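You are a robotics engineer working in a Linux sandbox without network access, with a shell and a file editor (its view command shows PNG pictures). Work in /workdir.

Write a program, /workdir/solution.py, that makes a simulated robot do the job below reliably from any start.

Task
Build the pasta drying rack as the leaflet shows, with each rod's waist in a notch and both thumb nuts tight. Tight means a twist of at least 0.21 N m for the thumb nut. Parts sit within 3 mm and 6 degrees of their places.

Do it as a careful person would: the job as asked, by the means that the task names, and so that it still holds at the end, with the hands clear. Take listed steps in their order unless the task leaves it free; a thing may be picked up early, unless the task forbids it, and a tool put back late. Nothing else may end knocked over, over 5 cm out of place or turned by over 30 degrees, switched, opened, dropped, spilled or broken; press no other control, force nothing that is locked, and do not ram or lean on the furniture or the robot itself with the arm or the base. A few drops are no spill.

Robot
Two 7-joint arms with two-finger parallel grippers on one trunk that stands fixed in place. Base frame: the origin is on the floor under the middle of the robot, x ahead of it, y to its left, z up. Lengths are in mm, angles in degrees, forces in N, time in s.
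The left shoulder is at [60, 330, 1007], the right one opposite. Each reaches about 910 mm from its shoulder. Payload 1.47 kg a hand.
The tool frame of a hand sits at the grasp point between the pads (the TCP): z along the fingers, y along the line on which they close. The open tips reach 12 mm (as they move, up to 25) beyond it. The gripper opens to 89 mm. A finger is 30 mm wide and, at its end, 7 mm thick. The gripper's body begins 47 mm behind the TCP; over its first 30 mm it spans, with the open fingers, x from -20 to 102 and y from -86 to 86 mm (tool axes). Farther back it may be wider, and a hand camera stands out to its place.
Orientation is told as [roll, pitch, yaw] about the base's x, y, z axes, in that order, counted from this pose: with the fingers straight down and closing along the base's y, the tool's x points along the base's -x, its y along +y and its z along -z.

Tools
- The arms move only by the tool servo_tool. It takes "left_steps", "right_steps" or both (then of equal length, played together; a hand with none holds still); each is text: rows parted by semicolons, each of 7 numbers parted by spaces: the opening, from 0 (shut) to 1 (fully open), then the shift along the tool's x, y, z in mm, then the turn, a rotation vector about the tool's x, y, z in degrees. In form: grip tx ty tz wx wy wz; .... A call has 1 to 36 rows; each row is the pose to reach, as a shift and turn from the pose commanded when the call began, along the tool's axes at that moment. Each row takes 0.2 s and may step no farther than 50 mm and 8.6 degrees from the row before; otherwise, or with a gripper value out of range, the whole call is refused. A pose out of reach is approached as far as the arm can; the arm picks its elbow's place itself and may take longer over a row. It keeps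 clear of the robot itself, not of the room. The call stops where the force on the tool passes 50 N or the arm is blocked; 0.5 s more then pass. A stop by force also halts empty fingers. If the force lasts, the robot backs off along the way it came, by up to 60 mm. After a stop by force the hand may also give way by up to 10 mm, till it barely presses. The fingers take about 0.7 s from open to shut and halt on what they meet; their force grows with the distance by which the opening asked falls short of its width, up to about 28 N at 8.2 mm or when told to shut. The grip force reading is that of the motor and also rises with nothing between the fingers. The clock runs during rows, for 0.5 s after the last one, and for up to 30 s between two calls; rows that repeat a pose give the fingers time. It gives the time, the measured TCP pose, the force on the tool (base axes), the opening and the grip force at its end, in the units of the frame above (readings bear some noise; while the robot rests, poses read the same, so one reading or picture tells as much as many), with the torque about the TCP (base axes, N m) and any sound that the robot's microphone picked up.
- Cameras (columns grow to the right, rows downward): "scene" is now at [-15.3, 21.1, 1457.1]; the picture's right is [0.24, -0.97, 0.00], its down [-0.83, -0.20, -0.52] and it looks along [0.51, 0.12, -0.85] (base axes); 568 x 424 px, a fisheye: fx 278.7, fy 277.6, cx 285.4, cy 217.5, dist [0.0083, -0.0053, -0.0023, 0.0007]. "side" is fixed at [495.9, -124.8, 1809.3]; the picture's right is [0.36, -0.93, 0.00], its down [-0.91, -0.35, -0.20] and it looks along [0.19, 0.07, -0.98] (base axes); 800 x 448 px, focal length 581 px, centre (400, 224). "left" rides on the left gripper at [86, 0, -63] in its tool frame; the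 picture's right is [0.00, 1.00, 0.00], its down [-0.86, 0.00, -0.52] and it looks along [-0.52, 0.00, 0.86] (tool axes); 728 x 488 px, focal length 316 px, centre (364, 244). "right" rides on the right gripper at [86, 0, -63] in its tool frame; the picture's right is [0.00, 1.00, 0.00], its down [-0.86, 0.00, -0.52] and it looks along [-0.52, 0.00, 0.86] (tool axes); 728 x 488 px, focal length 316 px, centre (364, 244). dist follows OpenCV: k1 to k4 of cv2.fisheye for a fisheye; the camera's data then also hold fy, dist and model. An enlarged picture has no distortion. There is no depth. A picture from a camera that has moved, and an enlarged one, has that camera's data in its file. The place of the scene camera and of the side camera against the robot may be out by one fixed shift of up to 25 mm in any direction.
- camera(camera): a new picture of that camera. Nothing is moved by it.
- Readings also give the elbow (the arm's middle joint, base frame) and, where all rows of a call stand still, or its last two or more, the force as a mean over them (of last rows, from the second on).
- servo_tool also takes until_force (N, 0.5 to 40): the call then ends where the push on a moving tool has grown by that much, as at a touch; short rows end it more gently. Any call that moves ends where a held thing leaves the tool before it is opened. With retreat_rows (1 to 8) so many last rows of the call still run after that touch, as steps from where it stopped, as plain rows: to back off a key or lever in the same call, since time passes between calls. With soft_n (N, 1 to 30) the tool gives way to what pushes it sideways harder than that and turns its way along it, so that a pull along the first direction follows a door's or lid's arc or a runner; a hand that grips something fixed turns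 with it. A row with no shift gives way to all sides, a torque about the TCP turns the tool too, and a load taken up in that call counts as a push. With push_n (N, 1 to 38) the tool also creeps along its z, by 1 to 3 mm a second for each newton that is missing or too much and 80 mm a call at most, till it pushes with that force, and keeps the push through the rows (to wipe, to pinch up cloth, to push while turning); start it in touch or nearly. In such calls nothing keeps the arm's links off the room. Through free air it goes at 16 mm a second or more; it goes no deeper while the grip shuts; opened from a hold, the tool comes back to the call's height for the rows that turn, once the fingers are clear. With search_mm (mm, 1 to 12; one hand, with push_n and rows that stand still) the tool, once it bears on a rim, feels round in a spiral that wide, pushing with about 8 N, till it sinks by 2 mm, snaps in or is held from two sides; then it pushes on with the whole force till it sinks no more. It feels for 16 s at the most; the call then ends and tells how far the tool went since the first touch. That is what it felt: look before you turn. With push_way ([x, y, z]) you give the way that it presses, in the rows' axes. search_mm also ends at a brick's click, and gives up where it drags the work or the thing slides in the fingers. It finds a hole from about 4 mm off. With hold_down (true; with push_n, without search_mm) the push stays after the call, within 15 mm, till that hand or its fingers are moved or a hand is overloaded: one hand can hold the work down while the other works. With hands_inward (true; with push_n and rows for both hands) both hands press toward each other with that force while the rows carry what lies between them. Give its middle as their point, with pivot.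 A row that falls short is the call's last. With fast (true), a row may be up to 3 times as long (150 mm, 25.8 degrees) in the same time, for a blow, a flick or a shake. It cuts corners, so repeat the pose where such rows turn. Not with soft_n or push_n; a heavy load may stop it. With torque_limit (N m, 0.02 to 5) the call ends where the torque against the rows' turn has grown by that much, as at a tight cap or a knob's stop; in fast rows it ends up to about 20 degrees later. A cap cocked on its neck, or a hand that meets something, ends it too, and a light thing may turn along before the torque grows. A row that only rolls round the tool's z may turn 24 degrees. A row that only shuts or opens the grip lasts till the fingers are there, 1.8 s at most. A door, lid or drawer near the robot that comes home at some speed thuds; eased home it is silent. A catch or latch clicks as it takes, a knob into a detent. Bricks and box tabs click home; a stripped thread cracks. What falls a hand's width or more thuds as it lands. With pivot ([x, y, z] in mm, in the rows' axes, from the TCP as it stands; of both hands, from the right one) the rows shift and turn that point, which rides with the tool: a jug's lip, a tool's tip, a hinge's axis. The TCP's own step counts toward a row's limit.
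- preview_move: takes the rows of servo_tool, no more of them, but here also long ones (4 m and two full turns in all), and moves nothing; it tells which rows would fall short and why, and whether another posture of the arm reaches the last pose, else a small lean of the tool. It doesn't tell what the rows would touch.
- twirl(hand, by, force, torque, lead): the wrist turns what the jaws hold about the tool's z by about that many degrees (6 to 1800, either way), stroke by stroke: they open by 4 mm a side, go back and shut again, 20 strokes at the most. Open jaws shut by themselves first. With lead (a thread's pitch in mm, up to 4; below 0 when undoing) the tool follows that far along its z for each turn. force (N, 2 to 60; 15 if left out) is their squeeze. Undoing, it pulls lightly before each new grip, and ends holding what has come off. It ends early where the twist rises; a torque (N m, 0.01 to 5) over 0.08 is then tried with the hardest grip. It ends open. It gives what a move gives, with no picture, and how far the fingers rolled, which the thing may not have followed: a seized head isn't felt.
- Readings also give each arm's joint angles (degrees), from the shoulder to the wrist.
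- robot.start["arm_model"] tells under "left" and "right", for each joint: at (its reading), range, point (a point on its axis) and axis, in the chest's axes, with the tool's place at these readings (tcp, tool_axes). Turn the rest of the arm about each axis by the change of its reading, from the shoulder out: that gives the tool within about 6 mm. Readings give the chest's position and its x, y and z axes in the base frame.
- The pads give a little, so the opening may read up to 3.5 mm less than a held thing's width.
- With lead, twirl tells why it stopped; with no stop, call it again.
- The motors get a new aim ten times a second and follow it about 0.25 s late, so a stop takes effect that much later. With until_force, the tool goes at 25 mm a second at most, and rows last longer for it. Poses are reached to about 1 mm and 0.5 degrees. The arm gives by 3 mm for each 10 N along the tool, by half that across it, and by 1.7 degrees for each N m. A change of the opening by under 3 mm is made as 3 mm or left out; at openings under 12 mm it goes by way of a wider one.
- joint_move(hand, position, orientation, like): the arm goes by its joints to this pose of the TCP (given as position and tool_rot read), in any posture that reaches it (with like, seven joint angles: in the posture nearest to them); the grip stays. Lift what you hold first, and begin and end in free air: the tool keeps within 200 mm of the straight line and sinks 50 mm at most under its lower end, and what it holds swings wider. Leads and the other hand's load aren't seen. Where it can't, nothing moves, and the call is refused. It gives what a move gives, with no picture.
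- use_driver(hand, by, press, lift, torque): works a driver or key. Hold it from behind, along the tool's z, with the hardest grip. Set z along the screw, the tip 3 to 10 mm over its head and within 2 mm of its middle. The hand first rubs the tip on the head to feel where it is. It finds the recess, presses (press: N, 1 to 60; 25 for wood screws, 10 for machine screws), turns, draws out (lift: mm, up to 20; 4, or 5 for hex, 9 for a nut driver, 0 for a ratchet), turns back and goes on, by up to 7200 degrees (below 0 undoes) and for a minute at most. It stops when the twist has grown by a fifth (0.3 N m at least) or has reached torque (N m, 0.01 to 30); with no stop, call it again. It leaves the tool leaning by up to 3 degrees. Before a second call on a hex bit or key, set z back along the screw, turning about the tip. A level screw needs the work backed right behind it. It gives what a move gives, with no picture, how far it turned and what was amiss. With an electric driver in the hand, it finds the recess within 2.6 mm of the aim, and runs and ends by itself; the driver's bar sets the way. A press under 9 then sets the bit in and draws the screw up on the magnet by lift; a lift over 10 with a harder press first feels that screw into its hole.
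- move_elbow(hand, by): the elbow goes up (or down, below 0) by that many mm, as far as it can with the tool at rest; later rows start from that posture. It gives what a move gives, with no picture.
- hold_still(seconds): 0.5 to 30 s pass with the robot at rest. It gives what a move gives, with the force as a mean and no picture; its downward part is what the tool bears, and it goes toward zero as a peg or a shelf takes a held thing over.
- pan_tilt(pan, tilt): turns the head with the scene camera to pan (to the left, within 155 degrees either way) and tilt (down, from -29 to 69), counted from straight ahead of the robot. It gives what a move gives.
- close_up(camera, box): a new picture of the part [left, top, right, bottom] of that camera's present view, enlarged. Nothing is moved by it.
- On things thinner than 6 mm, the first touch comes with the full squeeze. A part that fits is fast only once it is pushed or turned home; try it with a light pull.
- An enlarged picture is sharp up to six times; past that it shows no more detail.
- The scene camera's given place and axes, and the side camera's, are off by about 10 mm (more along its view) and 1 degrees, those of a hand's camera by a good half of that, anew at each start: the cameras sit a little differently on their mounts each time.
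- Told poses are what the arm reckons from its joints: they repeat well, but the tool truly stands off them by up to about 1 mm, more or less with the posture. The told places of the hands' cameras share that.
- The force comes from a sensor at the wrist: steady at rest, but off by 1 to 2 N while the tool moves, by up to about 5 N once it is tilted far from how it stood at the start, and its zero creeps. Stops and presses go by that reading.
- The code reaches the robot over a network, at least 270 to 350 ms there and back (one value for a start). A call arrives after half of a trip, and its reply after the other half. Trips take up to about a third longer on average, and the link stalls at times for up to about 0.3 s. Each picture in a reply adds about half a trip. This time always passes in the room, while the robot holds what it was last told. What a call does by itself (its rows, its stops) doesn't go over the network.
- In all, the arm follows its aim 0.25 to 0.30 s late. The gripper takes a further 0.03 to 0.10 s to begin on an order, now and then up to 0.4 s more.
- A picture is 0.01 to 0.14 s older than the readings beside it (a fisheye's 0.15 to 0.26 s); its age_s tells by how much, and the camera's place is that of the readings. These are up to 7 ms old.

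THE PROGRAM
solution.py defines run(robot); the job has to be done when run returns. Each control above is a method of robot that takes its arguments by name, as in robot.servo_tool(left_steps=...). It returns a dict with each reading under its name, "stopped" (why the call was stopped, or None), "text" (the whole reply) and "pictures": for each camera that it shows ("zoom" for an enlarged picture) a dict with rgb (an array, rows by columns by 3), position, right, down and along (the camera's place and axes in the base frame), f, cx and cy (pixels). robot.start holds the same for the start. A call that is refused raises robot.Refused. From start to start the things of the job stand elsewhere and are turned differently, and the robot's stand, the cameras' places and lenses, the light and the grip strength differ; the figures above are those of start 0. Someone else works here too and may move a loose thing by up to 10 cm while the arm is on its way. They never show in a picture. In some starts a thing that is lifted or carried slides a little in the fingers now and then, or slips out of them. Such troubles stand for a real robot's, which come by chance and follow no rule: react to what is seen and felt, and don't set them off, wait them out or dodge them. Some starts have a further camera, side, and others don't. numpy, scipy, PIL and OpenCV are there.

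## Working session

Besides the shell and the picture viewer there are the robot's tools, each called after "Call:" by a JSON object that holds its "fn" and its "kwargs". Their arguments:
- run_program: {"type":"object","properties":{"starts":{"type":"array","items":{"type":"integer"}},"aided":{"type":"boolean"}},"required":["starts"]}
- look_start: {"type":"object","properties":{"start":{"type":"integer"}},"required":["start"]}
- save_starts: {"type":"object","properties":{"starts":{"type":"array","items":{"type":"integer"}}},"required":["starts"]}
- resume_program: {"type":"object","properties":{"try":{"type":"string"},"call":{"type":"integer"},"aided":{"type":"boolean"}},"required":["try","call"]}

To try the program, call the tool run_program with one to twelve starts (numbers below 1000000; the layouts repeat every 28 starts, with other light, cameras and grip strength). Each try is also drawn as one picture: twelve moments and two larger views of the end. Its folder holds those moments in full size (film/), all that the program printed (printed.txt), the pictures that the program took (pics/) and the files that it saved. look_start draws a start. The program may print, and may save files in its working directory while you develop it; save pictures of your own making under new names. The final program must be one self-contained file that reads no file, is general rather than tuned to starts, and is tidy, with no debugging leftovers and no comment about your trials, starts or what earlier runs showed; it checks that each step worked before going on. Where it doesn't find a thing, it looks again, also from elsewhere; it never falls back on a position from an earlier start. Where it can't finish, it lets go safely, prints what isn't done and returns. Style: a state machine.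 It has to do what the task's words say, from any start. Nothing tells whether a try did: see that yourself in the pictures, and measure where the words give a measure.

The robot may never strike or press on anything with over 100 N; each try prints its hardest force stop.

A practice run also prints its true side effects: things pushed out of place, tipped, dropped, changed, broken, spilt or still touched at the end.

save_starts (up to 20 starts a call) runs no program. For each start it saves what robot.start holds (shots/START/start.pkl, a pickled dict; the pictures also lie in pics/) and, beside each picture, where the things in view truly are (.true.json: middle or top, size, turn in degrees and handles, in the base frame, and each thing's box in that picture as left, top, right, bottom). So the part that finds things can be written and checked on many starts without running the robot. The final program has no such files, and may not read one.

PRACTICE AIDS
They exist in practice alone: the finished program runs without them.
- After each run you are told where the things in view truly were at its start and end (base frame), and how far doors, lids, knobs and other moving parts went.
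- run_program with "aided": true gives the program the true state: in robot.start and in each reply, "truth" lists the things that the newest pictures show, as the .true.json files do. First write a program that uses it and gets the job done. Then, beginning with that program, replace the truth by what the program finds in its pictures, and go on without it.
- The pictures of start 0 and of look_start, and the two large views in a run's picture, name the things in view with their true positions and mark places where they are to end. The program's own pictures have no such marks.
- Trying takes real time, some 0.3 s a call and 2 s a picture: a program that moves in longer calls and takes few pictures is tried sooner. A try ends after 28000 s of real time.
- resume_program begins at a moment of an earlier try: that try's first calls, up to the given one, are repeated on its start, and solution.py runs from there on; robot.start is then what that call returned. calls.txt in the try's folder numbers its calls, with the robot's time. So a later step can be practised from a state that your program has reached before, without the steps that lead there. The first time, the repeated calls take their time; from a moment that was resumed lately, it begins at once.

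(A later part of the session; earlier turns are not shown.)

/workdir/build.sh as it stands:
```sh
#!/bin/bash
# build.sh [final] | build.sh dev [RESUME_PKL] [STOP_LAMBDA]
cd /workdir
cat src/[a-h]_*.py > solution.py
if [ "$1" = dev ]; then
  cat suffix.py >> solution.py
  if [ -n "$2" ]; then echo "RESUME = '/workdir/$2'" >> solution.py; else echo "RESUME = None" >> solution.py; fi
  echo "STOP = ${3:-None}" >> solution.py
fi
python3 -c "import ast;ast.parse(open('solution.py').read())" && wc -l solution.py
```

```bash
cd /workdir; cut -c1-260 runs/011_start2/log.txt | head -150
```

```text
== start call 0 real 0 
  #1 joint r n1  [420.0, -540.1, 1060.7] [0.0, 15.0, 160.0] F [0.2, 0.0, -0.2] w 88.9 j [-26 -24  -5 129   1  60 -11] t 3.6   
  #2 joint l n1  [420.4, 540.4, 1060.1] [0.3, 15.1, -159.9] F [0.3, -0.6, -0.7] w 88.9 j [-25 -24  -6 129   1  60 -11] t 7.4   
== survey call 2 real 6 
  #4 servo r n7  [578.7, -620.2, 1000.8] [-0.1, 31.0, 180.0] F [0.9, -0.2, -0.1] w 88.9 j [-21   7 -13 113  30  38 -54] t 10.0   
  #6 picture right
  #8 servo r n7  [638.0, -399.7, 1001.3] [0.0, 31.0, -180.0] F [0.2, 0.0, -0.3] w 88.9 j [ -5   2  -2 121   9  26 -14] t 14.3   
  #10 picture right
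  #12 servo r n7  [578.9, -179.5, 1001.9] [0.0, 31.0, 180.0] F [0.0, -0.1, -0.1] w 88.9 j [  4  -5  14 129 -17  28  31] t 18.8   
  #14 picture right
  #16 servo r n11  [420.2, -540.7, 1060.7] [0.3, 15.0, 160.2] F [0.4, 0.0, 0.0] w 88.9 j [-10 -25 -18 129  -7  60  -5] t 24.4   
  #18 servo l n9  [579.1, 301.5, 1001.1] [0.0, 31.0, -179.9] F [0.5, -0.7, -0.7] w 88.9 j [-11 -10  14 134   1  24   3] t 28.1   
  #20 picture left
  #22 servo l n8  [639.3, 59.9, 1001.8] [0.0, 30.9, -179.9] F [0.3, -0.8, -0.6] w 88.9 j [  3  16  28 103 -35  40  51] t 32.7   
  #24 picture left
     base [ 732.2 -200.5  755.4] x[ 0.01  1.   -0.  ] z[0. 0. 1.] like 0.95
     rod board [694.6  91.5 746. ] x[ 1.    -0.022 -0.   ] z[0. 0. 1.] like 0.93
     frame board [ 708.8 -522.6  746. ] x[ 0.999 -0.039 -0.   ] z[0. 0. 1.] like 0.93
     beam [ 712.7 -418.8  771. ] x[ 0.999 -0.039  0.   ] z[-0.  0.  1.] like 0.86
     rail [ 710.4 -476.7  767.3] x[ 0.999 -0.04   0.   ] z[-0. -0.  1.] like 0.89
     post [ 688.6 -579.1  772.8] x[ 0.999 -0.039  0.004] z[-0.006 -0.052  0.999] like 0.91
     post [ 690.6 -529.9  772.6] x[ 0.999 -0.04   0.   ] z[-0.  0.  1.] like 0.89
     rod [696.9 199.6 769.3] x[ 1.    -0.021 -0.   ] z[ 0. -0.  1.] like 0.92
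     rod [696.4 168.7 769.4] x[ 1.    -0.022 -0.   ] z[ 0. -0.  1.] like 0.90
     rod [695.7 137.8 769.2] x[ 1.    -0.022 -0.   ] z[ 0. -0.  1.] like 0.88
     rod [692.3 -16.5 769.4] x[ 1.    -0.022 -0.   ] z[ 0. -0.  1.] like 0.87
     rod [695.1 106.8 769.2] x[ 1.    -0.022 -0.   ] z[ 0. -0.  1.] like 0.87
     rod [693.7  45.  768.9] x[ 1.    -0.023 -0.   ] z[ 0. -0.  1.] like 0.85
     rod [693.2  14.  768.9] x[ 1.    -0.022 -0.   ] z[ 0. -0.  1.] like 0.85
     rod [694.4  75.9 768.9] x[ 1.    -0.022 -0.   ] z[ 0. -0.  1.] like 0.83
     nut [ 568.4 -628.5  760.6] x[1. 0. 0.] z[-0.  0.  1.] like 0.92
     nut [ 663.5 -639.2  760.7] x[1. 0. 0.] z[-0.  0.  1.] like 0.89
== choose call 24 real 45 
== draw_base call 24 real 45 
  #26 servo l n15  [420.6, 538.8, 1061.3] [0.0, 15.1, -160.0] F [0.2, -0.5, -0.3] w 88.9 j [-23 -24  -7 129   0  60 -10] t 53.3   
  #28 servo r n13  [685.6, -176.6, 938.4] [0.3, 15.0, 160.2] F [0.0, -0.2, -0.1] w 88.9 j [ 11  27   6  90 -15  53  45] t 57.1   
  #30 picture right
  #32 servo r n4  [645.1, -283.1, 911.7] [0.3, 15.0, 160.2] F [0.0, 0.0, 0.0] w 88.9 j [  2  17   4 109 -12  41  35] t 61.1   
  #34 picture right
    rack [('base', [0.6, -0.1, -0.7])] like [0.95] base [ 732.8 -200.5  754.7] 89.39 tips []
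  #36 servo r n7  [836.3, -201.7, 821.9] [0.1, 26.3, 179.5] F [0.3, -0.2, 0.0] w 88.9 j [  6  58   6  62 -17  35  21] t 66.0   
  #37 servo r n12 {'until_force': 5} [835.5, -201.1, 775.5] [0.0, 25.8, 179.5] F [0.1, -0.2, 0.0] w 88.9 j [  7  63   6  61 -17  32  21] t 69.2   
  #38 servo r n4  [822.6, -201.8, 775.5] [0.0, 25.8, 179.5] F [0.3, -0.1, 0.1] w 88.9 j [  7  60   5  67 -17  29  22] t 70.8   
  #39 servo r n21  [698.0, -200.3, 782.7] [-0.4, 15.2, 178.8] F [5.5, -0.7, 9.6] w 90.4 j [  6  39   7  98 -15  29  24] t 75.9   
  #40 servo r n2  [706.6, -198.5, 782.7] [-0.1, 14.1, 178.9] F [-1.4, -0.1, 3.2] w 89.7 j [  6  41   8  94 -15  32  23] t 77.5 stopped in row 2 (right hand): the held thing left the tool; the commanded pose is now the measured one  
!! SETBACK the right arm was stopped: stopped in row 2 (right hand): the held thing left the tool; the commanded pose is now the measured one
== recover call 40 real 82 
  #41 servo r n7  [689.7, -198.8, 848.2] [-0.2, 14.3, 178.9] F [-0.1, -0.2, 0.1] w 88.9 j [  5  32   9  98 -13  37  22] t 79.8   
== survey call 41 real 84 
  #43 servo r n13  [583.5, -615.8, 995.7] [0.2, 31.1, -179.9] F [0.2, -0.2, -0.1] w 88.9 j [-37   7   5 114  27  35 -51] t 83.7   
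  #45 picture right
  #47 servo r n7  [644.3, -396.5, 993.7] [0.2, 31.0, -179.9] F [0.2, -0.1, -0.1] w 88.9 j [-20   4  13 121   6  25 -12] t 88.1   
  #49 picture right
  #51 servo r n7  [583.8, -176.2, 993.6] [-0.3, 30.8, 179.7] F [0.1, 0.0, 0.2] w 88.9 j [ -9  -4  26 128 -16  27  31] t 92.3   
  #53 picture right
  #55 servo r n12  [419.7, -540.2, 1060.3] [-0.1, 14.9, 160.2] F [0.2, 0.1, -0.1] w 88.9 j [-24 -24  -7 129   0  60 -11] t 98.0   
  #57 servo l n9  [574.5, 295.6, 992.8] [0.0, 30.8, -179.8] F [0.2, -0.6, -0.4] w 88.9 j [ -9 -10  13 136   0  23   5] t 101.7   
  #59 picture left
  #61 servo l n8  [633.2, 54.2, 991.4] [0.1, 31.1, -179.9] F [0.3, -0.4, -0.4] w 88.9 j [  4  16  27 105 -36  38  53] t 106.2   
  #63 picture left
     base [ 716.5 -200.5  755.4] x[ 0.018  1.    -0.   ] z[0. 0. 1.] like 0.94
     rod board [695.   91.2 746. ] x[ 1.    -0.022 -0.   ] z[0. 0. 1.] like 0.91
     frame board [ 709.  -522.7  746. ] x[ 0.999 -0.039 -0.   ] z[0. 0. 1.] like 0.90
     beam [ 712.9 -419.   771.3] x[ 0.999 -0.04   0.   ] z[-0.  0.  1.] like 0.85
     rail [ 710.6 -476.8  767.4] x[ 0.999 -0.04   0.   ] z[-0. -0.  1.] like 0.89
     post [ 689.1 -579.4  772.4] x[ 0.999 -0.039 -0.003] z[ 0.001 -0.042  0.999] like 0.94
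     post [ 690.9 -530.1  772.6] x[ 0.999 -0.04   0.   ] z[-0.  0.  1.] like 0.88
     rod [695.3 106.6 769. ] x[ 1.    -0.023 -0.   ] z[ 0. -0.  1.] like 0.91
     rod [697.2 199.5 769. ] x[ 1.    -0.021 -0.   ] z[ 0. -0.  1.] like 0.91
     rod [696.7 168.6 768.9] x[ 1.    -0.022 -0.   ] z[ 0. -0.  1.] like 0.90
     rod [696.  137.6 769. ] x[ 1.    -0.022 -0.   ] z[ 0. -0.  1.] like 0.89
     rod [692.6 -17.2 768.8] x[ 1.    -0.023 -0.   ] z[ 0. -0.  1.] like 0.88
     rod [693.4  13.8 768.8] x[ 1.    -0.022 -0.   ] z[ 0. -0.  1.] like 0.87
     rod [694.1  44.7 768.7] x[ 1.    -0.022 -0.   ] z[ 0. -0.  1.] like 0.84
     rod [694.8  75.7 768.8] x[ 1.    -0.022 -0.   ] z[ 0. -0.  1.] like 0.84
     nut [ 568.4 -628.4  761.1] x[ 1. -0. -0.] z[0. 0. 1.] like 0.90
     nut [ 663.4 -639.2  761.2] x[ 1. -0. -0.] z[0. 0. 1.] like 0.88
== choose call 63 real 122 
== draw_base call 63 real 122 
  #65 servo l n15  [423.0, 540.0, 1060.5] [-0.1, 15.1, -160.5] F [-0.2, -0.4, -0.5] w 88.9 j [-21 -24  -9 129  -1  60 -10] t 124.0   
  #67 servo r n13  [670.4, -178.6, 936.3] [0.0, 15.0, 160.2] F [0.3, 0.0, 0.2] w 88.9 j [  0  25  19  94 -22  52  49] t 127.7   
  #69 picture right
  #71 servo r n4  [629.0, -284.6, 911.6] [-0.1, 15.1, 160.1] F [-0.4, -0.4, -0.1] w 88.9 j [-10  14  17 114 -17  40  38] t 131.5   
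  #73 picture right
    rack [('base', [0.1, -0.3, -0.8])] like [0.95] base [ 716.6 -200.8  754.6] 88.89 tips []
  #75 servo r n7  [819.1, -202.4, 819.7] [-0.1, 25.7, 178.8] F [0.1, -0.3, -0.3] w 88.9 j [  0  56  16  68 -30  34  29] t 136.0   
  #76 servo r n11 {'until_force': 5} [820.4, -202.5, 776.6] [-0.1, 26.2, 178.9] F [0.2, -0.3, -0.1] w 88.9 j [  1  60  14  68 -31  30  30] t 139.1   
  #77 servo r n4  [805.7, -202.6, 775.4] [-0.1, 26.2, 178.9] F [0.1, -0.5, 0.0] w 88.9 j [  1  57  13  74 -32  27  32] t 140.8   
  #78 servo r n21  [698.1, -201.9, 782.9] [0.2, 14.8, 178.6] F [5.6, -0.4, 9.3] w 90.1 j [ -4  41  19  96 -29  32  33] t 145.8   
  #79 servo r n2  [706.9, -200.4, 781.3] [0.2, 13.8, 178.9] F [-6.7, -0.4, 12.8] w 91.2 j [ -4  44  19  93 -28  35  31] t 147.1   
  #80 servo r n3  [707.5, -202.8, 822.3] [0.3, 13.8, 178.8] F [-0.2, -0.6, 0.0] w 88.9 j [ -5  39  21  93 -26  39  30] t 148.2 stopped in row 3 (right hand): the held thing left the tool; the commanded pose is now the measured one  
!! SETBACK the right arm was stopped: stopped in row 3 (right hand): the held thing left the tool; the commanded pose is now the measured one
== recover call 80 real 159 
== survey call 80 real 159 
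  #82 servo r n13  [583.6, -617.1, 993.6] [-0.2, 30.7, 179.7] F [0.2, -0.4, 0.1] w 88.9 j [-60   8  28 114  22  34 -48] t 152.1   
  #84 picture right
  #86 servo r n7  [643.3, -396.4, 993.2] [-0.1, 31.2, 179.9] F [0.0, -0.3, 0.0] w 88.9 j [-41   4  35 121   4  24 -11] t 156.6   
  #88 picture right
  #90 servo r n7  [583.0, -176.4, 992.7] [0.4, 31.3, -179.5] F [0.0, -0.3, 0.0] w 88.9 j [-38  -7  56 129 -10  25  26] t 161.0   
  #92 picture right
  #94 servo r n12  [419.5, -540.8, 1060.3] [-0.3, 14.8, 160.0] F [-0.4, 0.0, 0.1] w 88.9 j [-43 -24   9 129   9  61 -18] t 166.4   
  #96 servo l n9  [574.0, 295.3, 992.5] [0.1, 31.1, 180.0] F [0.5, -0.7, -0.8] w 88.9 j [ -7 -10  12 136  -1  23   5] t 170.1   
  #98 picture left
  #100 servo l n8  [634.6, 54.6, 991.9] [0.0, 31.0, -179.9] F [0.3, -0.4, -0.6] w 88.9 j [  6  16  26 104 -36  38  53] t 174.7   
  #102 picture left
     base [ 692.4 -200.7  755.4] x[ 0.013  1.    -0.   ] z[0. 0. 1.] like 0.95
     rod board [694.9  91.2 746. ] x[ 1.    -0.022 -0.   ] z[0. 0. 1.] like 0.94
     frame board [ 708.8 -522.9  746. ] x[ 0.999 -0.04  -0.   ] z[0. 0. 1.] like 0.92
     beam [ 712.6 -419.2  771.3] x[ 0.999 -0.04   0.   ] z[-0.  0.  1.] like 0.86
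     rail [ 710.3 -476.9  767.5] x[ 0.999 -0.04   0.   ] z[-0.  0.  1.] like 0.90
     post [ 688.3 -579.3  773.2] x[ 0.999 -0.039  0.003] z[-0.005 -0.046  0.999] like 0.92
     post [ 690.6 -530.1  772.8] x[ 0.999 -0.041  0.   ] z[-0.  0.  1.] like 0.88
     rod [697.1 199.4 769. ] x[ 1.    -0.021 -0.   ] z[ 0. -0.  1.] like 0.95
     rod [696.6 168.5 769. ] x[ 1.    -0.022 -0.   ] z[ 0. -0.  1.] like 0.91
     rod [695.9 137.6 768.8] x[ 1.    -0.022 -0.   ] z[ 0. -0.  1.] like 0.89
     rod [695.2 106.6 768.9] x[ 1.    -0.022 -0.   ] z[ 0. -0.  1.] like 0.88
     rod [693.8  44.7 768.8] x[ 1.    -0.022 -0.   ] z[ 0. -0.  1.] like 0.87
     rod [694.6  75.6 768.8] x[ 1.    -0.022 -0.   ] z[ 0. -0.  1.] like 0.87
     rod [693.3  13.7 768.8] x[ 1.    -0.022 -0.   ] z[ 0. -0.  1.] like 0.86
     rod [692.4 -17.  769.2] x[ 1.    -0.022 -0.   ] z[ 0. -0.  1.] like 0.85
     nut [ 569.1 -627.8  762.3] x[0.954 0.233 0.186] z[-0.181 -0.044  0.982] like 0.82
     nut [ 663.2 -641.4  758.6] x[-0.068 -0.925  0.373] z[0.027 0.372 0.928] like 0.78
== choose call 102 real 193 
== draw_base call 102 real 193 
  #104 servo l n15  [419.8, 539.0, 1061.1] [0.0, 14.9, -160.0] F [0.4, -0.7, -0.6] w 88.9 j [-18 -24 -12 129  -3  60  -8] t 192.4   
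  #106 servo r n13  [646.5, -179.7, 934.9] [0.0, 14.8, 160.0] F [-0.4, -0.2, -0.2] w 88.9 j [-18  24  41 100 -32  53  56] t 196.3   
  #108 picture right
  #110 servo r n4  [604.5, -285.4, 911.3] [-0.2, 14.8, 160.0] F [-0.1, 0.1, 0.1] w 88.9 j [-33  13  41 118 -23  40  42] t 200.2   
  #112 picture right
    rack [('base', [0.0, -0.3, -0.9])] like [0.95] base [ 692.5 -201.   754.4] 89.3 tips []
  #114 servo r n7  [796.5, -201.5, 820.4] [0.3, 25.8, 179.5] F [0.0, -0.3, 0.1] w 88.9 j [-10  54  30  76 -47  36  39] t 205.0   
  #115 servo r n12 {'until_force': 5} [795.3, -201.9, 776.0] [-0.3, 26.3, 179.3] F [-0.1, -0.3, 0.3] w 88.9 j [ -9  58  28  76 -51  31  42] t 208.2   
  #116 servo r n4  [782.0, -202.5, 775.5] [0.2, 25.8, 179.1] F [0.2, 0.0, 0.2] w 88.9 j [-10  56  27  80 -52  30  44] t 209.9   
  #117 servo r n21  [697.2, -200.5, 780.8] [-0.8, 19.1, 179.2] F [8.6, 1.5, 6.0] w 89.7 j [-15  44  31  99 -48  30  45] t 214.9   
  #118 servo r n2  [707.5, -202.8, 773.5] [-0.4, 18.2, 179.1] F [2.0, -1.1, 2.0] w 89.3 j [-16  47  32  96 -48  32  44] t 216.2   
  #119 servo r n4  [706.8, -201.6, 822.7] [-0.2, 18.1, 179.3] F [-0.1, -0.2, 0.0] w 88.9 j [-18  42  35  96 -44  37  40] t 217.8   
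  #121 servo r n6  [541.3, -195.4, 932.9] [-0.2, 18.2, 179.3] F [0.0, -0.7, 0.1] w 88.9 j [-38  -4  54 132  -3  33  20] t 220.2   
  #123 picture right
  #125 servo r n4  [636.3, -260.9, 906.3] [-0.2, 18.0, 179.3] F [-0.2, -0.4, 0.0] w 88.9 j [-38  20  48 115 -29  36  28] t 223.9   
  #127 picture right
    rack [('base', [11.8, 1.2, -0.2])] like [0.96] base [ 613.8 -199.8  754.2] 84.38 tips []
!! SETBACK the base did not come along
== recover call 127 real 236 
== survey call 127 real 236 
  #129 servo r n11  [584.2, -615.5, 994.4] [0.2, 31.1, -179.8] F [-0.1, -0.4, 0.1] w 88.9 j [-88  13  59 115  10  32 -40] t 229.9   
  #131 picture right
  #133 servo r n7  [644.8, -397.4, 993.9] [-0.2, 31.0, 179.8] F [-0.1, -0.4, 0.0] w 88.9 j [-65   7  58 121  -4  25  -5] t 234.9   
  #135 picture right
  #137 servo r n7  [584.2, -177.0, 993.6] [-0.2, 31.0, 179.8] F [-0.3, -0.2, 0.1] w 88.9 j [-58 -14  74 129   8  26  13] t 239.3   
  #139 picture right
```

View /workdir/runs/011_start2/film.png

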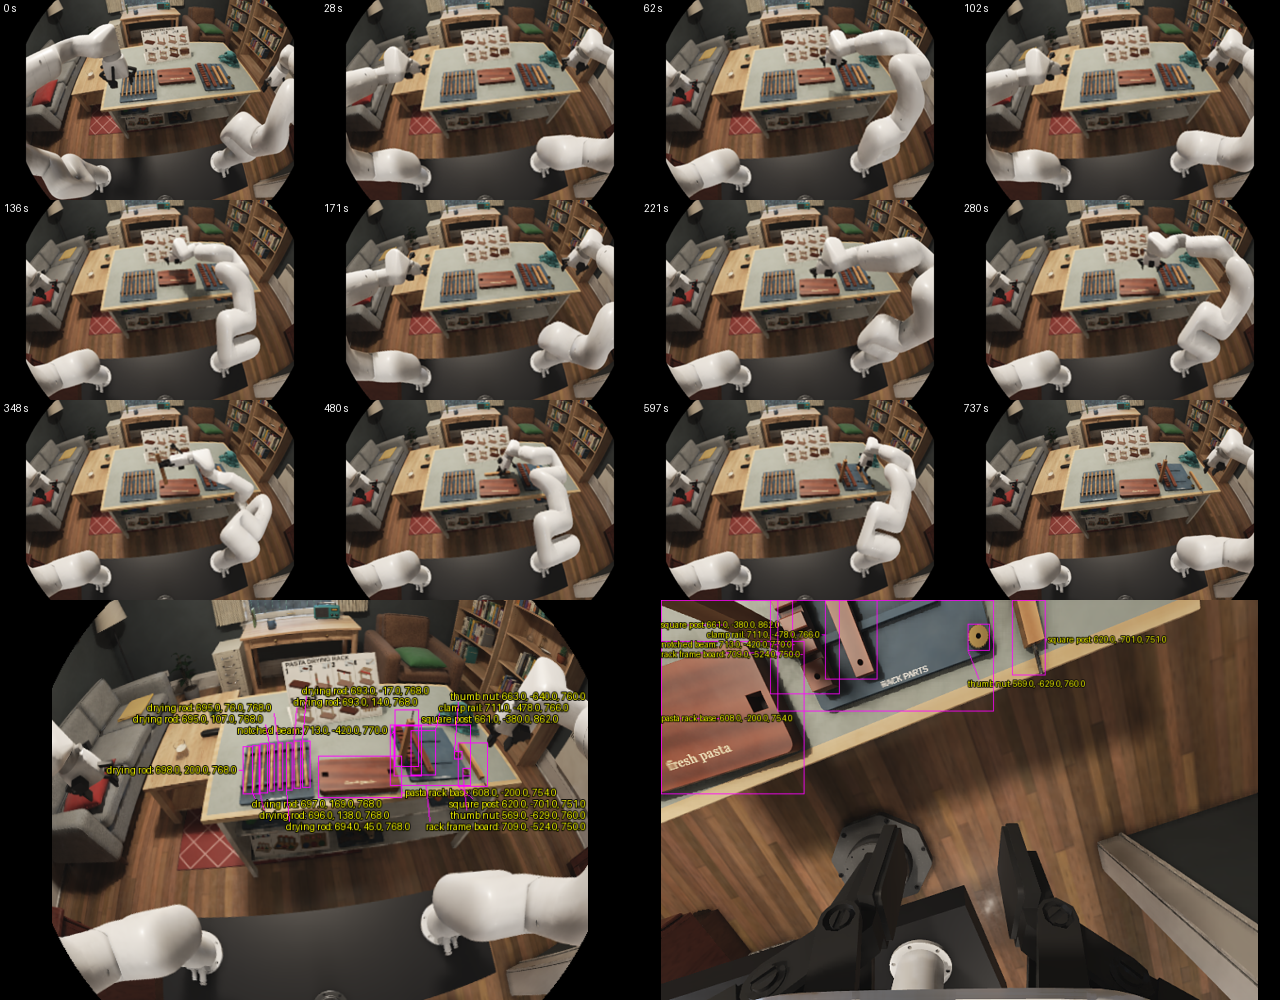

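```bash
cd /workdir && wc -l src/[a-h]_*.py && cat src/a_geometry.py src/b_shapes.py
```

```text
  169 src/a_geometry.py
  183 src/b_shapes.py
  289 src/c_vision.py
  242 src/d_world.py
  439 src/e_arm.py
  274 src/f_plan.py
  235 src/g_job.py
 1831 total
"""Builds the pasta drying rack: posts, beam, rods, clamp rail and thumb nuts, in the leaflet's order.

The hands' cameras find the parts by fitting their known edges to the pictures. A planner picks a hand,
a grasp and a free path for each part, and sets a part down anew where no grasp leads to its place.
A state machine runs the steps, checks each one, and surveys the table again after any setback.
Lengths are in mm, angles in degrees, and poses are 4x4 matrices in the robot's base frame.
"""

from contextlib import suppress
from itertools import chain, islice, product

import cv2
import numpy as np
from scipy.spatial.transform import Rotation

X, Y, Z = np.eye(3)
SAME = np.eye(4)


class Setback(Exception):
    """A step did not work."""


# ================================================================ geometry

def length(vectors):
    return np.linalg.norm(vectors, axis=-1)


def dot(a, b):
    return np.sum(a * b, axis=-1)


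def unit(vectors):
    return vectors / np.maximum(length(vectors), 1e-9)[..., None]


def across(vectors, axes):
    """The direction of each vector once its share along the axis is taken away."""
    return unit(vectors - dot(vectors, axes)[..., None] * axes)


def angle_between(a, b):
    return np.degrees(np.arccos(np.clip(dot(unit(a), unit(b)), -1, 1)))


def bearing(vectors):
    return np.degrees(np.arctan2(vectors[..., 1], vectors[..., 0]))


def wrap(degrees, period=360.0):
    return (degrees + period / 2) % period - period / 2


def ramp(value, zero, one):
    return np.clip((value - zero) / (one - zero), 0, 1)


def shift(vectors):
    poses = np.tile(SAME, np.shape(vectors)[:-1] + (1, 1))
    poses[..., :3, 3] = vectors
    return poses


def spin(vectors):
    """The poses of rotation vectors."""
    poses = np.tile(SAME, np.shape(vectors)[:-1] + (1, 1))
    turns = Rotation.from_rotvec(np.reshape(vectors, (-1, 3)), degrees=True)
    poses[..., :3, :3] = turns.as_matrix().reshape(poses[..., :3, :3].shape)
    return poses


def turn(axis, degrees):
    return spin(np.multiply.outer(degrees, axis))


def rotation_vector(poses):
    return Rotation.from_matrix(poses[..., :3, :3]).as_rotvec(degrees=True)


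def frame(x, z, origin=(0, 0, 0)):
    """The pose with this x axis, and with its z axis as near to the given one as can be."""
    x = unit(np.asarray(x, float))
    z = across(np.asarray(z, float), x)
    pose = shift(origin)
    pose[:3, :3] = np.stack([x, np.cross(z, x), z], 1)
    return pose


def inverse(poses):
    return np.linalg.inv(poses)


def place(poses):
    return poses[..., :3, 3]


def axis(poses, index):
    return poses[..., :3, index]


def carry(pose, points):
    return points @ pose[:3, :3].T + pose[:3, 3]


class Boxes:
    """A set of boxes, by the poses of their middles and their half sizes."""

    FAR = 40.0

    def __init__(self, poses=(), halves=()):
        self.poses, self.halves = np.reshape(poses, (-1, 4, 4)), np.reshape(halves, (-1, 3))

    @staticmethod
    def spanning(*spans):
        """Boxes from their ranges along x, y and z."""
        spans = np.array(spans, float)
        return Boxes(shift(spans.mean(2)), np.abs(np.diff(spans)) / 2)

    def __add__(self, other):
        return Boxes(np.concatenate([self.poses, other.poses]), np.concatenate([self.halves, other.halves]))

    def at(self, poses):
        """A copy of the set at each of the poses."""
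        poses = np.reshape(poses, (-1, 1, 4, 4))
        return Boxes(poses @ self.poses, np.tile(self.halves, (len(poses), 1)))

    def grown(self, margin):
        return Boxes(self.poses, self.halves + margin)

    def corners(self):
        signs = np.array(list(product((-1, 1), repeat=3)))
        local = signs * self.halves[:, None]
        return np.einsum("nij,nkj->nki", self.poses[:, :3, :3], local) + place(self.poses)[:, None]

    def extents(self):
        return np.einsum("nij,nj->ni", np.abs(self.poses[:, :3, :3]), self.halves)

    def gaps(self, other):
        """Each box's gap to another set, by separating axes: below zero where they overlap, FAR at most."""
        apart = np.abs(place(self.poses)[:, None] - place(other.poses)) - self.extents()[:, None] - other.extents()
        i, j = np.nonzero(apart.max(2) < self.FAR)
        back = self.poses[i, :3, :3].transpose(0, 2, 1)
        r = back @ other.poses[j, :3, :3]
        t = np.einsum("nij,nj->ni", back, place(other.poses)[j] - place(self.poses)[i])
        size, a, b = np.abs(r), self.halves[i], other.halves[j]
        one, two = [1, 2, 0], [2, 0, 1]
        own_faces = np.abs(t) - a - np.einsum("nij,nj->ni", size, b)
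        other_faces = np.abs(np.einsum("nij,ni->nj", r, t)) - b - np.einsum("nij,ni->nj", size, a)
        edges = (np.abs(t[:, two, None] * r[:, one] - t[:, one, None] * r[:, two])
                 - a[:, one, None] * size[:, two] - a[:, two, None] * size[:, one]
                 - b[:, None, one] * size[:, :, two] - b[:, None, two] * size[:, :, one] - 1e-3)
        edges /= np.sqrt(np.maximum(1 - r ** 2, 1e-12))
        gaps = np.full(len(self.poses), self.FAR)
        np.minimum.at(gaps, i, np.hstack([own_faces, other_faces, edges.reshape(-1, 9), apart[i, j]]).max(1))
        return gaps

    def gap(self, other):
        return self.gaps(other).min()

    def hide(self, eye, points):
        """Which of the points these boxes hide from the eye."""
        turns = self.poses[:, :3, :3]
        start = np.einsum("nji,nj->ni", turns, eye - place(self.poses))[:, None]
        rays = (points - eye) @ turns
        rays[np.abs(rays) < 1e-6] = 1e-6
        first, second = (-self.halves[:, None] - start) / rays, (self.halves[:, None] - start) / rays
        enter, leave = np.minimum(first, second).max(2), np.maximum(first, second).min(2)
        return ((enter < leave) & (leave > 0) & (enter < 1)).any(0)


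# ================================================================ the shapes of things

TABLE_TOP = 740.0
STUD_OFFSET = 118.0     # from the rack's middle to a mortise, a stud or a hole
MORTISE_HALF = 11.55
MORTISE_DEPTH = 22.0
STUD_TIP = 142.5        # from the middle of a post's wood
NOTCHES = 27.0 * (np.arange(8) - 3.5)

# An edge is a set of samples. Each is a row of its point, its tangent, the normals of its two faces,
# and 1 if the edge is sharp or 0 if it shows only as an outline.


def line_edge(start, end, normal_a, normal_b, sharp=1, spacing=3.0):
    start, end = np.array(start, float), np.array(end, float)
    count = max(2, int(length(end - start) / spacing))
    points = start + np.outer((np.arange(count) + 0.5) / count, end - start)
    return np.hstack([points, np.tile(np.r_[unit(end - start), unit(normal_a), unit(normal_b), sharp], (count, 1))])


def rectangle_edges(x_range, y_range, z, face=1, wall=1, trim=1.0, spacing=3.0):
    """The rim of a level rectangle: face is -1 for an underside, wall is -1 for an opening."""
    (x0, x1), (y0, y1) = x_range, y_range
    edges = []
    for sign, x, y in ((-1, x0, y0), (1, x1, y1)):
        edges.append(line_edge((x0 + trim, y, z), (x1 - trim, y, z), face * Z, wall * sign * Y, 1, spacing))
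        edges.append(line_edge((x, y0 + trim, z), (x, y1 - trim, z), face * Z, wall * sign * X, 1, spacing / 2))
    return edges


def spokes(along, count, phase=0.0):
    return turn(along, (np.arange(count) + phase) * 360 / count)[:, :3, :3] @ np.roll(along, 1)


def ring_edge(centre, facing, radius, wall=1, count=24):
    """The rim of a disc, or with wall -1 of a hole."""
    out = spokes(facing, count)
    return np.hstack([centre + radius * out, np.cross(facing, out), np.tile(facing, (count, 1)), wall * out,
                      np.ones((count, 1))])


def cylinder_edges(along, span, radius, spacing=3.0, sides=36):
    return [line_edge(span[0] * along + radius * out, span[1] * along + radius * out, before, after, 0, spacing)
            for out, before, after in zip(*(spokes(along, sides, phase) for phase in (0, -0.5, 0.5)))]


class Shape:
    """A kind of thing. Its x axis runs along it; the z axis of a nut, beam or rail points up in the rack."""

    def __init__(self, name, material, half, edges, extra=(), symmetries=(SAME,)):
        self.name, self.material, self.half = name, material, np.array(half, float)
        self.edges = np.vstack(edges)
        self.boxes = Boxes.spanning([(-h, h) for h in half], *extra)
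        self.symmetries = np.reshape(symmetries, (-1, 4, 4))
        steps = [np.linspace(-0.6 * h, 0.6 * h, 3 + int(h / 10)) for h in half[:2]]
        self.core = np.array([(x, y, 0) for x, y in product(*steps)])


def base_shape():
    edges = rectangle_edges((-140, 140), (-75, 75), 14, trim=20, spacing=5)
    for x in (-STUD_OFFSET, STUD_OFFSET):
        edges += rectangle_edges((x - MORTISE_HALF, x + MORTISE_HALF), (-MORTISE_HALF, MORTISE_HALF), 14,
                                 wall=-1, trim=2, spacing=2)
    return Shape("base", "dark", (140, 75, 14), edges)


def board_shape(name, ridges, y_range, top):
    edges = rectangle_edges((-155, 155), (-130, 130), 6, trim=12, spacing=8)
    return Shape(name, "board", (155, 130, 6), edges, [((x - 5, x + 5), y_range, (6, top)) for x in ridges])


def post_shape():
    edges = []
    for a, b in ((Y, Z), (Z, -Y), (-Y, -Z), (-Z, Y)):
        edges.append(line_edge(11 * (a + b) - 98 * X, 11 * (a + b) + 101 * X, a, b))
        edges.append(line_edge(11 * a - 9 * b + 102.5 * X, 11 * a + 9 * b + 102.5 * X, a, X, spacing=1.5))
        edges.append(line_edge(11 * a - 8 * b - 100.5 * X, 11 * a + 8 * b - 100.5 * X, a, a - X, spacing=2))
        edges.append(line_edge(9 * a - 8 * b - 102.5 * X, 9 * a + 8 * b - 102.5 * X, a - X, -X, spacing=2))
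    stud = ((102.5, STUD_TIP), (-3, 3), (-3, 3))
    return Shape("post", "light", (102.5, 11, 11), edges, [stud], turn(X, np.arange(4) * 90))


def hole_edges(half_height):
    return [ring_edge(x * X + half_height * up, up, 3.7, -1) for x in (-STUD_OFFSET, STUD_OFFSET) for up in (Z, -Z)]


def beam_shape():
    edges = rectangle_edges((-133, 133), (-15, 15), -10, face=-1) + hole_edges(10)
    for start, end in zip(np.r_[-133, NOTCHES + 6.0], np.r_[NOTCHES - 6.0, 133]):
        edges += rectangle_edges((start, end), (-15, 15), 10, trim=1.5)
    return Shape("beam", "dark", (133, 15, 10), edges, symmetries=turn(Z, [0, 180]))


def rail_shape():
    edges = hole_edges(6)
    for face in (1, -1):
        edges += rectangle_edges((-133, 133), (-13, 13), 6 * face, face)
    return Shape("rail", "dark", (133, 13, 6), edges, symmetries=turn(Z, [[0], [180]]) @ turn(X, [0, 180]))


def rod_shape():
    edges = cylinder_edges(X, (-15, 15), 4.0)
    for way in (X, -X):
        edges += cylinder_edges(way, (19, 117), 6.0, spacing=4)
        edges += [ring_edge(120 * way, way, 5.0), ring_edge(17.5 * way, -way, 6.0)]
    return Shape("rod", "light", (120, 6, 6), edges,
                 symmetries=turn(Z, [[0], [180]]) @ turn(X, np.arange(-40, 41, 10)))


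def nut_shape():
    """The origin is the middle of the knurl; the collar is below it."""
    edges = cylinder_edges(Z, (-5.5, 5.5), 13.7, spacing=1.5) + cylinder_edges(Z, (-9.5, -6.5), 8.0, spacing=1.5)
    edges += [ring_edge(6 * Z, Z, 13.5, count=48), ring_edge(-6 * Z, -Z, 13.5, count=48),
              ring_edge(-10 * Z, -Z, 8.0), ring_edge(6 * Z, Z, 3.2, -1), ring_edge(-10 * Z, -Z, 3.2, -1)]
    collar = ((-8, 8), (-8, 8), (-10, -6))
    return Shape("nut", "brass", (14, 14, 6), edges, [collar], turn(Z, np.arange(24) * 15))


BASE, POST, BEAM, RAIL, ROD, NUT = base_shape(), post_shape(), beam_shape(), rail_shape(), rod_shape(), nut_shape()
STUD_END = Shape("stud", "steel", (0.5, 2, 2), [ring_edge(0 * X, X, 2.1, count=32)])
FRAME_BOARD = board_shape("frame board", (-75, 55), (-82, 125), 14)
ROD_BOARD = board_shape("rod board", (-85, 85), (-129, 129), 22)


class Thing:
    def __init__(self, shape, pose):
        self.shape, self.pose = shape, pose

    def boxes(self):
        return self.shape.boxes.at(self.pose)


def boxes_of(things):
    return sum((thing.boxes() for thing in things), Boxes())


# ================================================================ the gripper's shape

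FULL_OPENING = 88.7
FINGER_HALF = 16.0
CAMERA_MOUNT = shift((86, 0, -63)) @ frame(Y, (-0.5173, 0, 0.8558))


def fingertip(opening):
    """How far the fingertips reach beyond the TCP."""
    return np.sqrt(55.0 ** 2 - (opening / 2 - 8.9) ** 2) - 30.0


def finger_boxes(opening):
    y, z = opening / 2, fingertip(opening)
    pieces = ((FINGER_HALF, 0, 7, 38, 0), (9, 7, 14, 40, 15), (19, 3, 30, 75, 39))
    return Boxes.spanning(*[((-half, half), (side * (y + inner), side * (y + outer)), (z - back, z - front))
                            for half, inner, outer, back, front in pieces for side in (-1, 1)])


def body_boxes(opening):
    links = max(opening / 2 + 42, 60)
    return Boxes.spanning(((-20, 20), (-links, links), (-100, -47)),
                          ((-40, 40), (-45, 45), (-170, -80)),
                          ((-58, -40), (-18, 18), (-130, -80)),
                          ((-47, 47), (-47, 47), (-250, -170)))


CAMERA_BOX = Boxes.spanning(((40, 104), (-25, 25), (-115, -45)))


def open_fingers_shape():
    """The outline of the open fingers as their camera sees it, in the tool frame."""
    lines = (((16.4, -51.1, -6.9), (16.6, -50.88, 5.98)), ((8.54, -57.96, -24.41), (8.65, -57.75, -4.56)),
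             ((15.99, -50.39, 8.97), (15.49, -46.57, 9.46)), ((9.86, -44.38, 9.86), (-10.3, -44.33, 9.73)),
             ((-14.09, -44.32, 5.53), (-14.09, -44.29, -24.3)))
    edges = []
    for line, side in product(lines, (1, -1)):
        start, end = np.array(line) * (1, side, 1)
        eye = across(place(CAMERA_MOUNT) - start, unit(end - start))
        out = side * np.cross(eye, unit(end - start))
        edges.append(line_edge(start, end, out + eye, out - eye, 0, length(end - start) / 12))
    return Shape("fingers", "black", (16, 58, 12), edges)


OPEN_FINGERS = open_fingers_shape()
```

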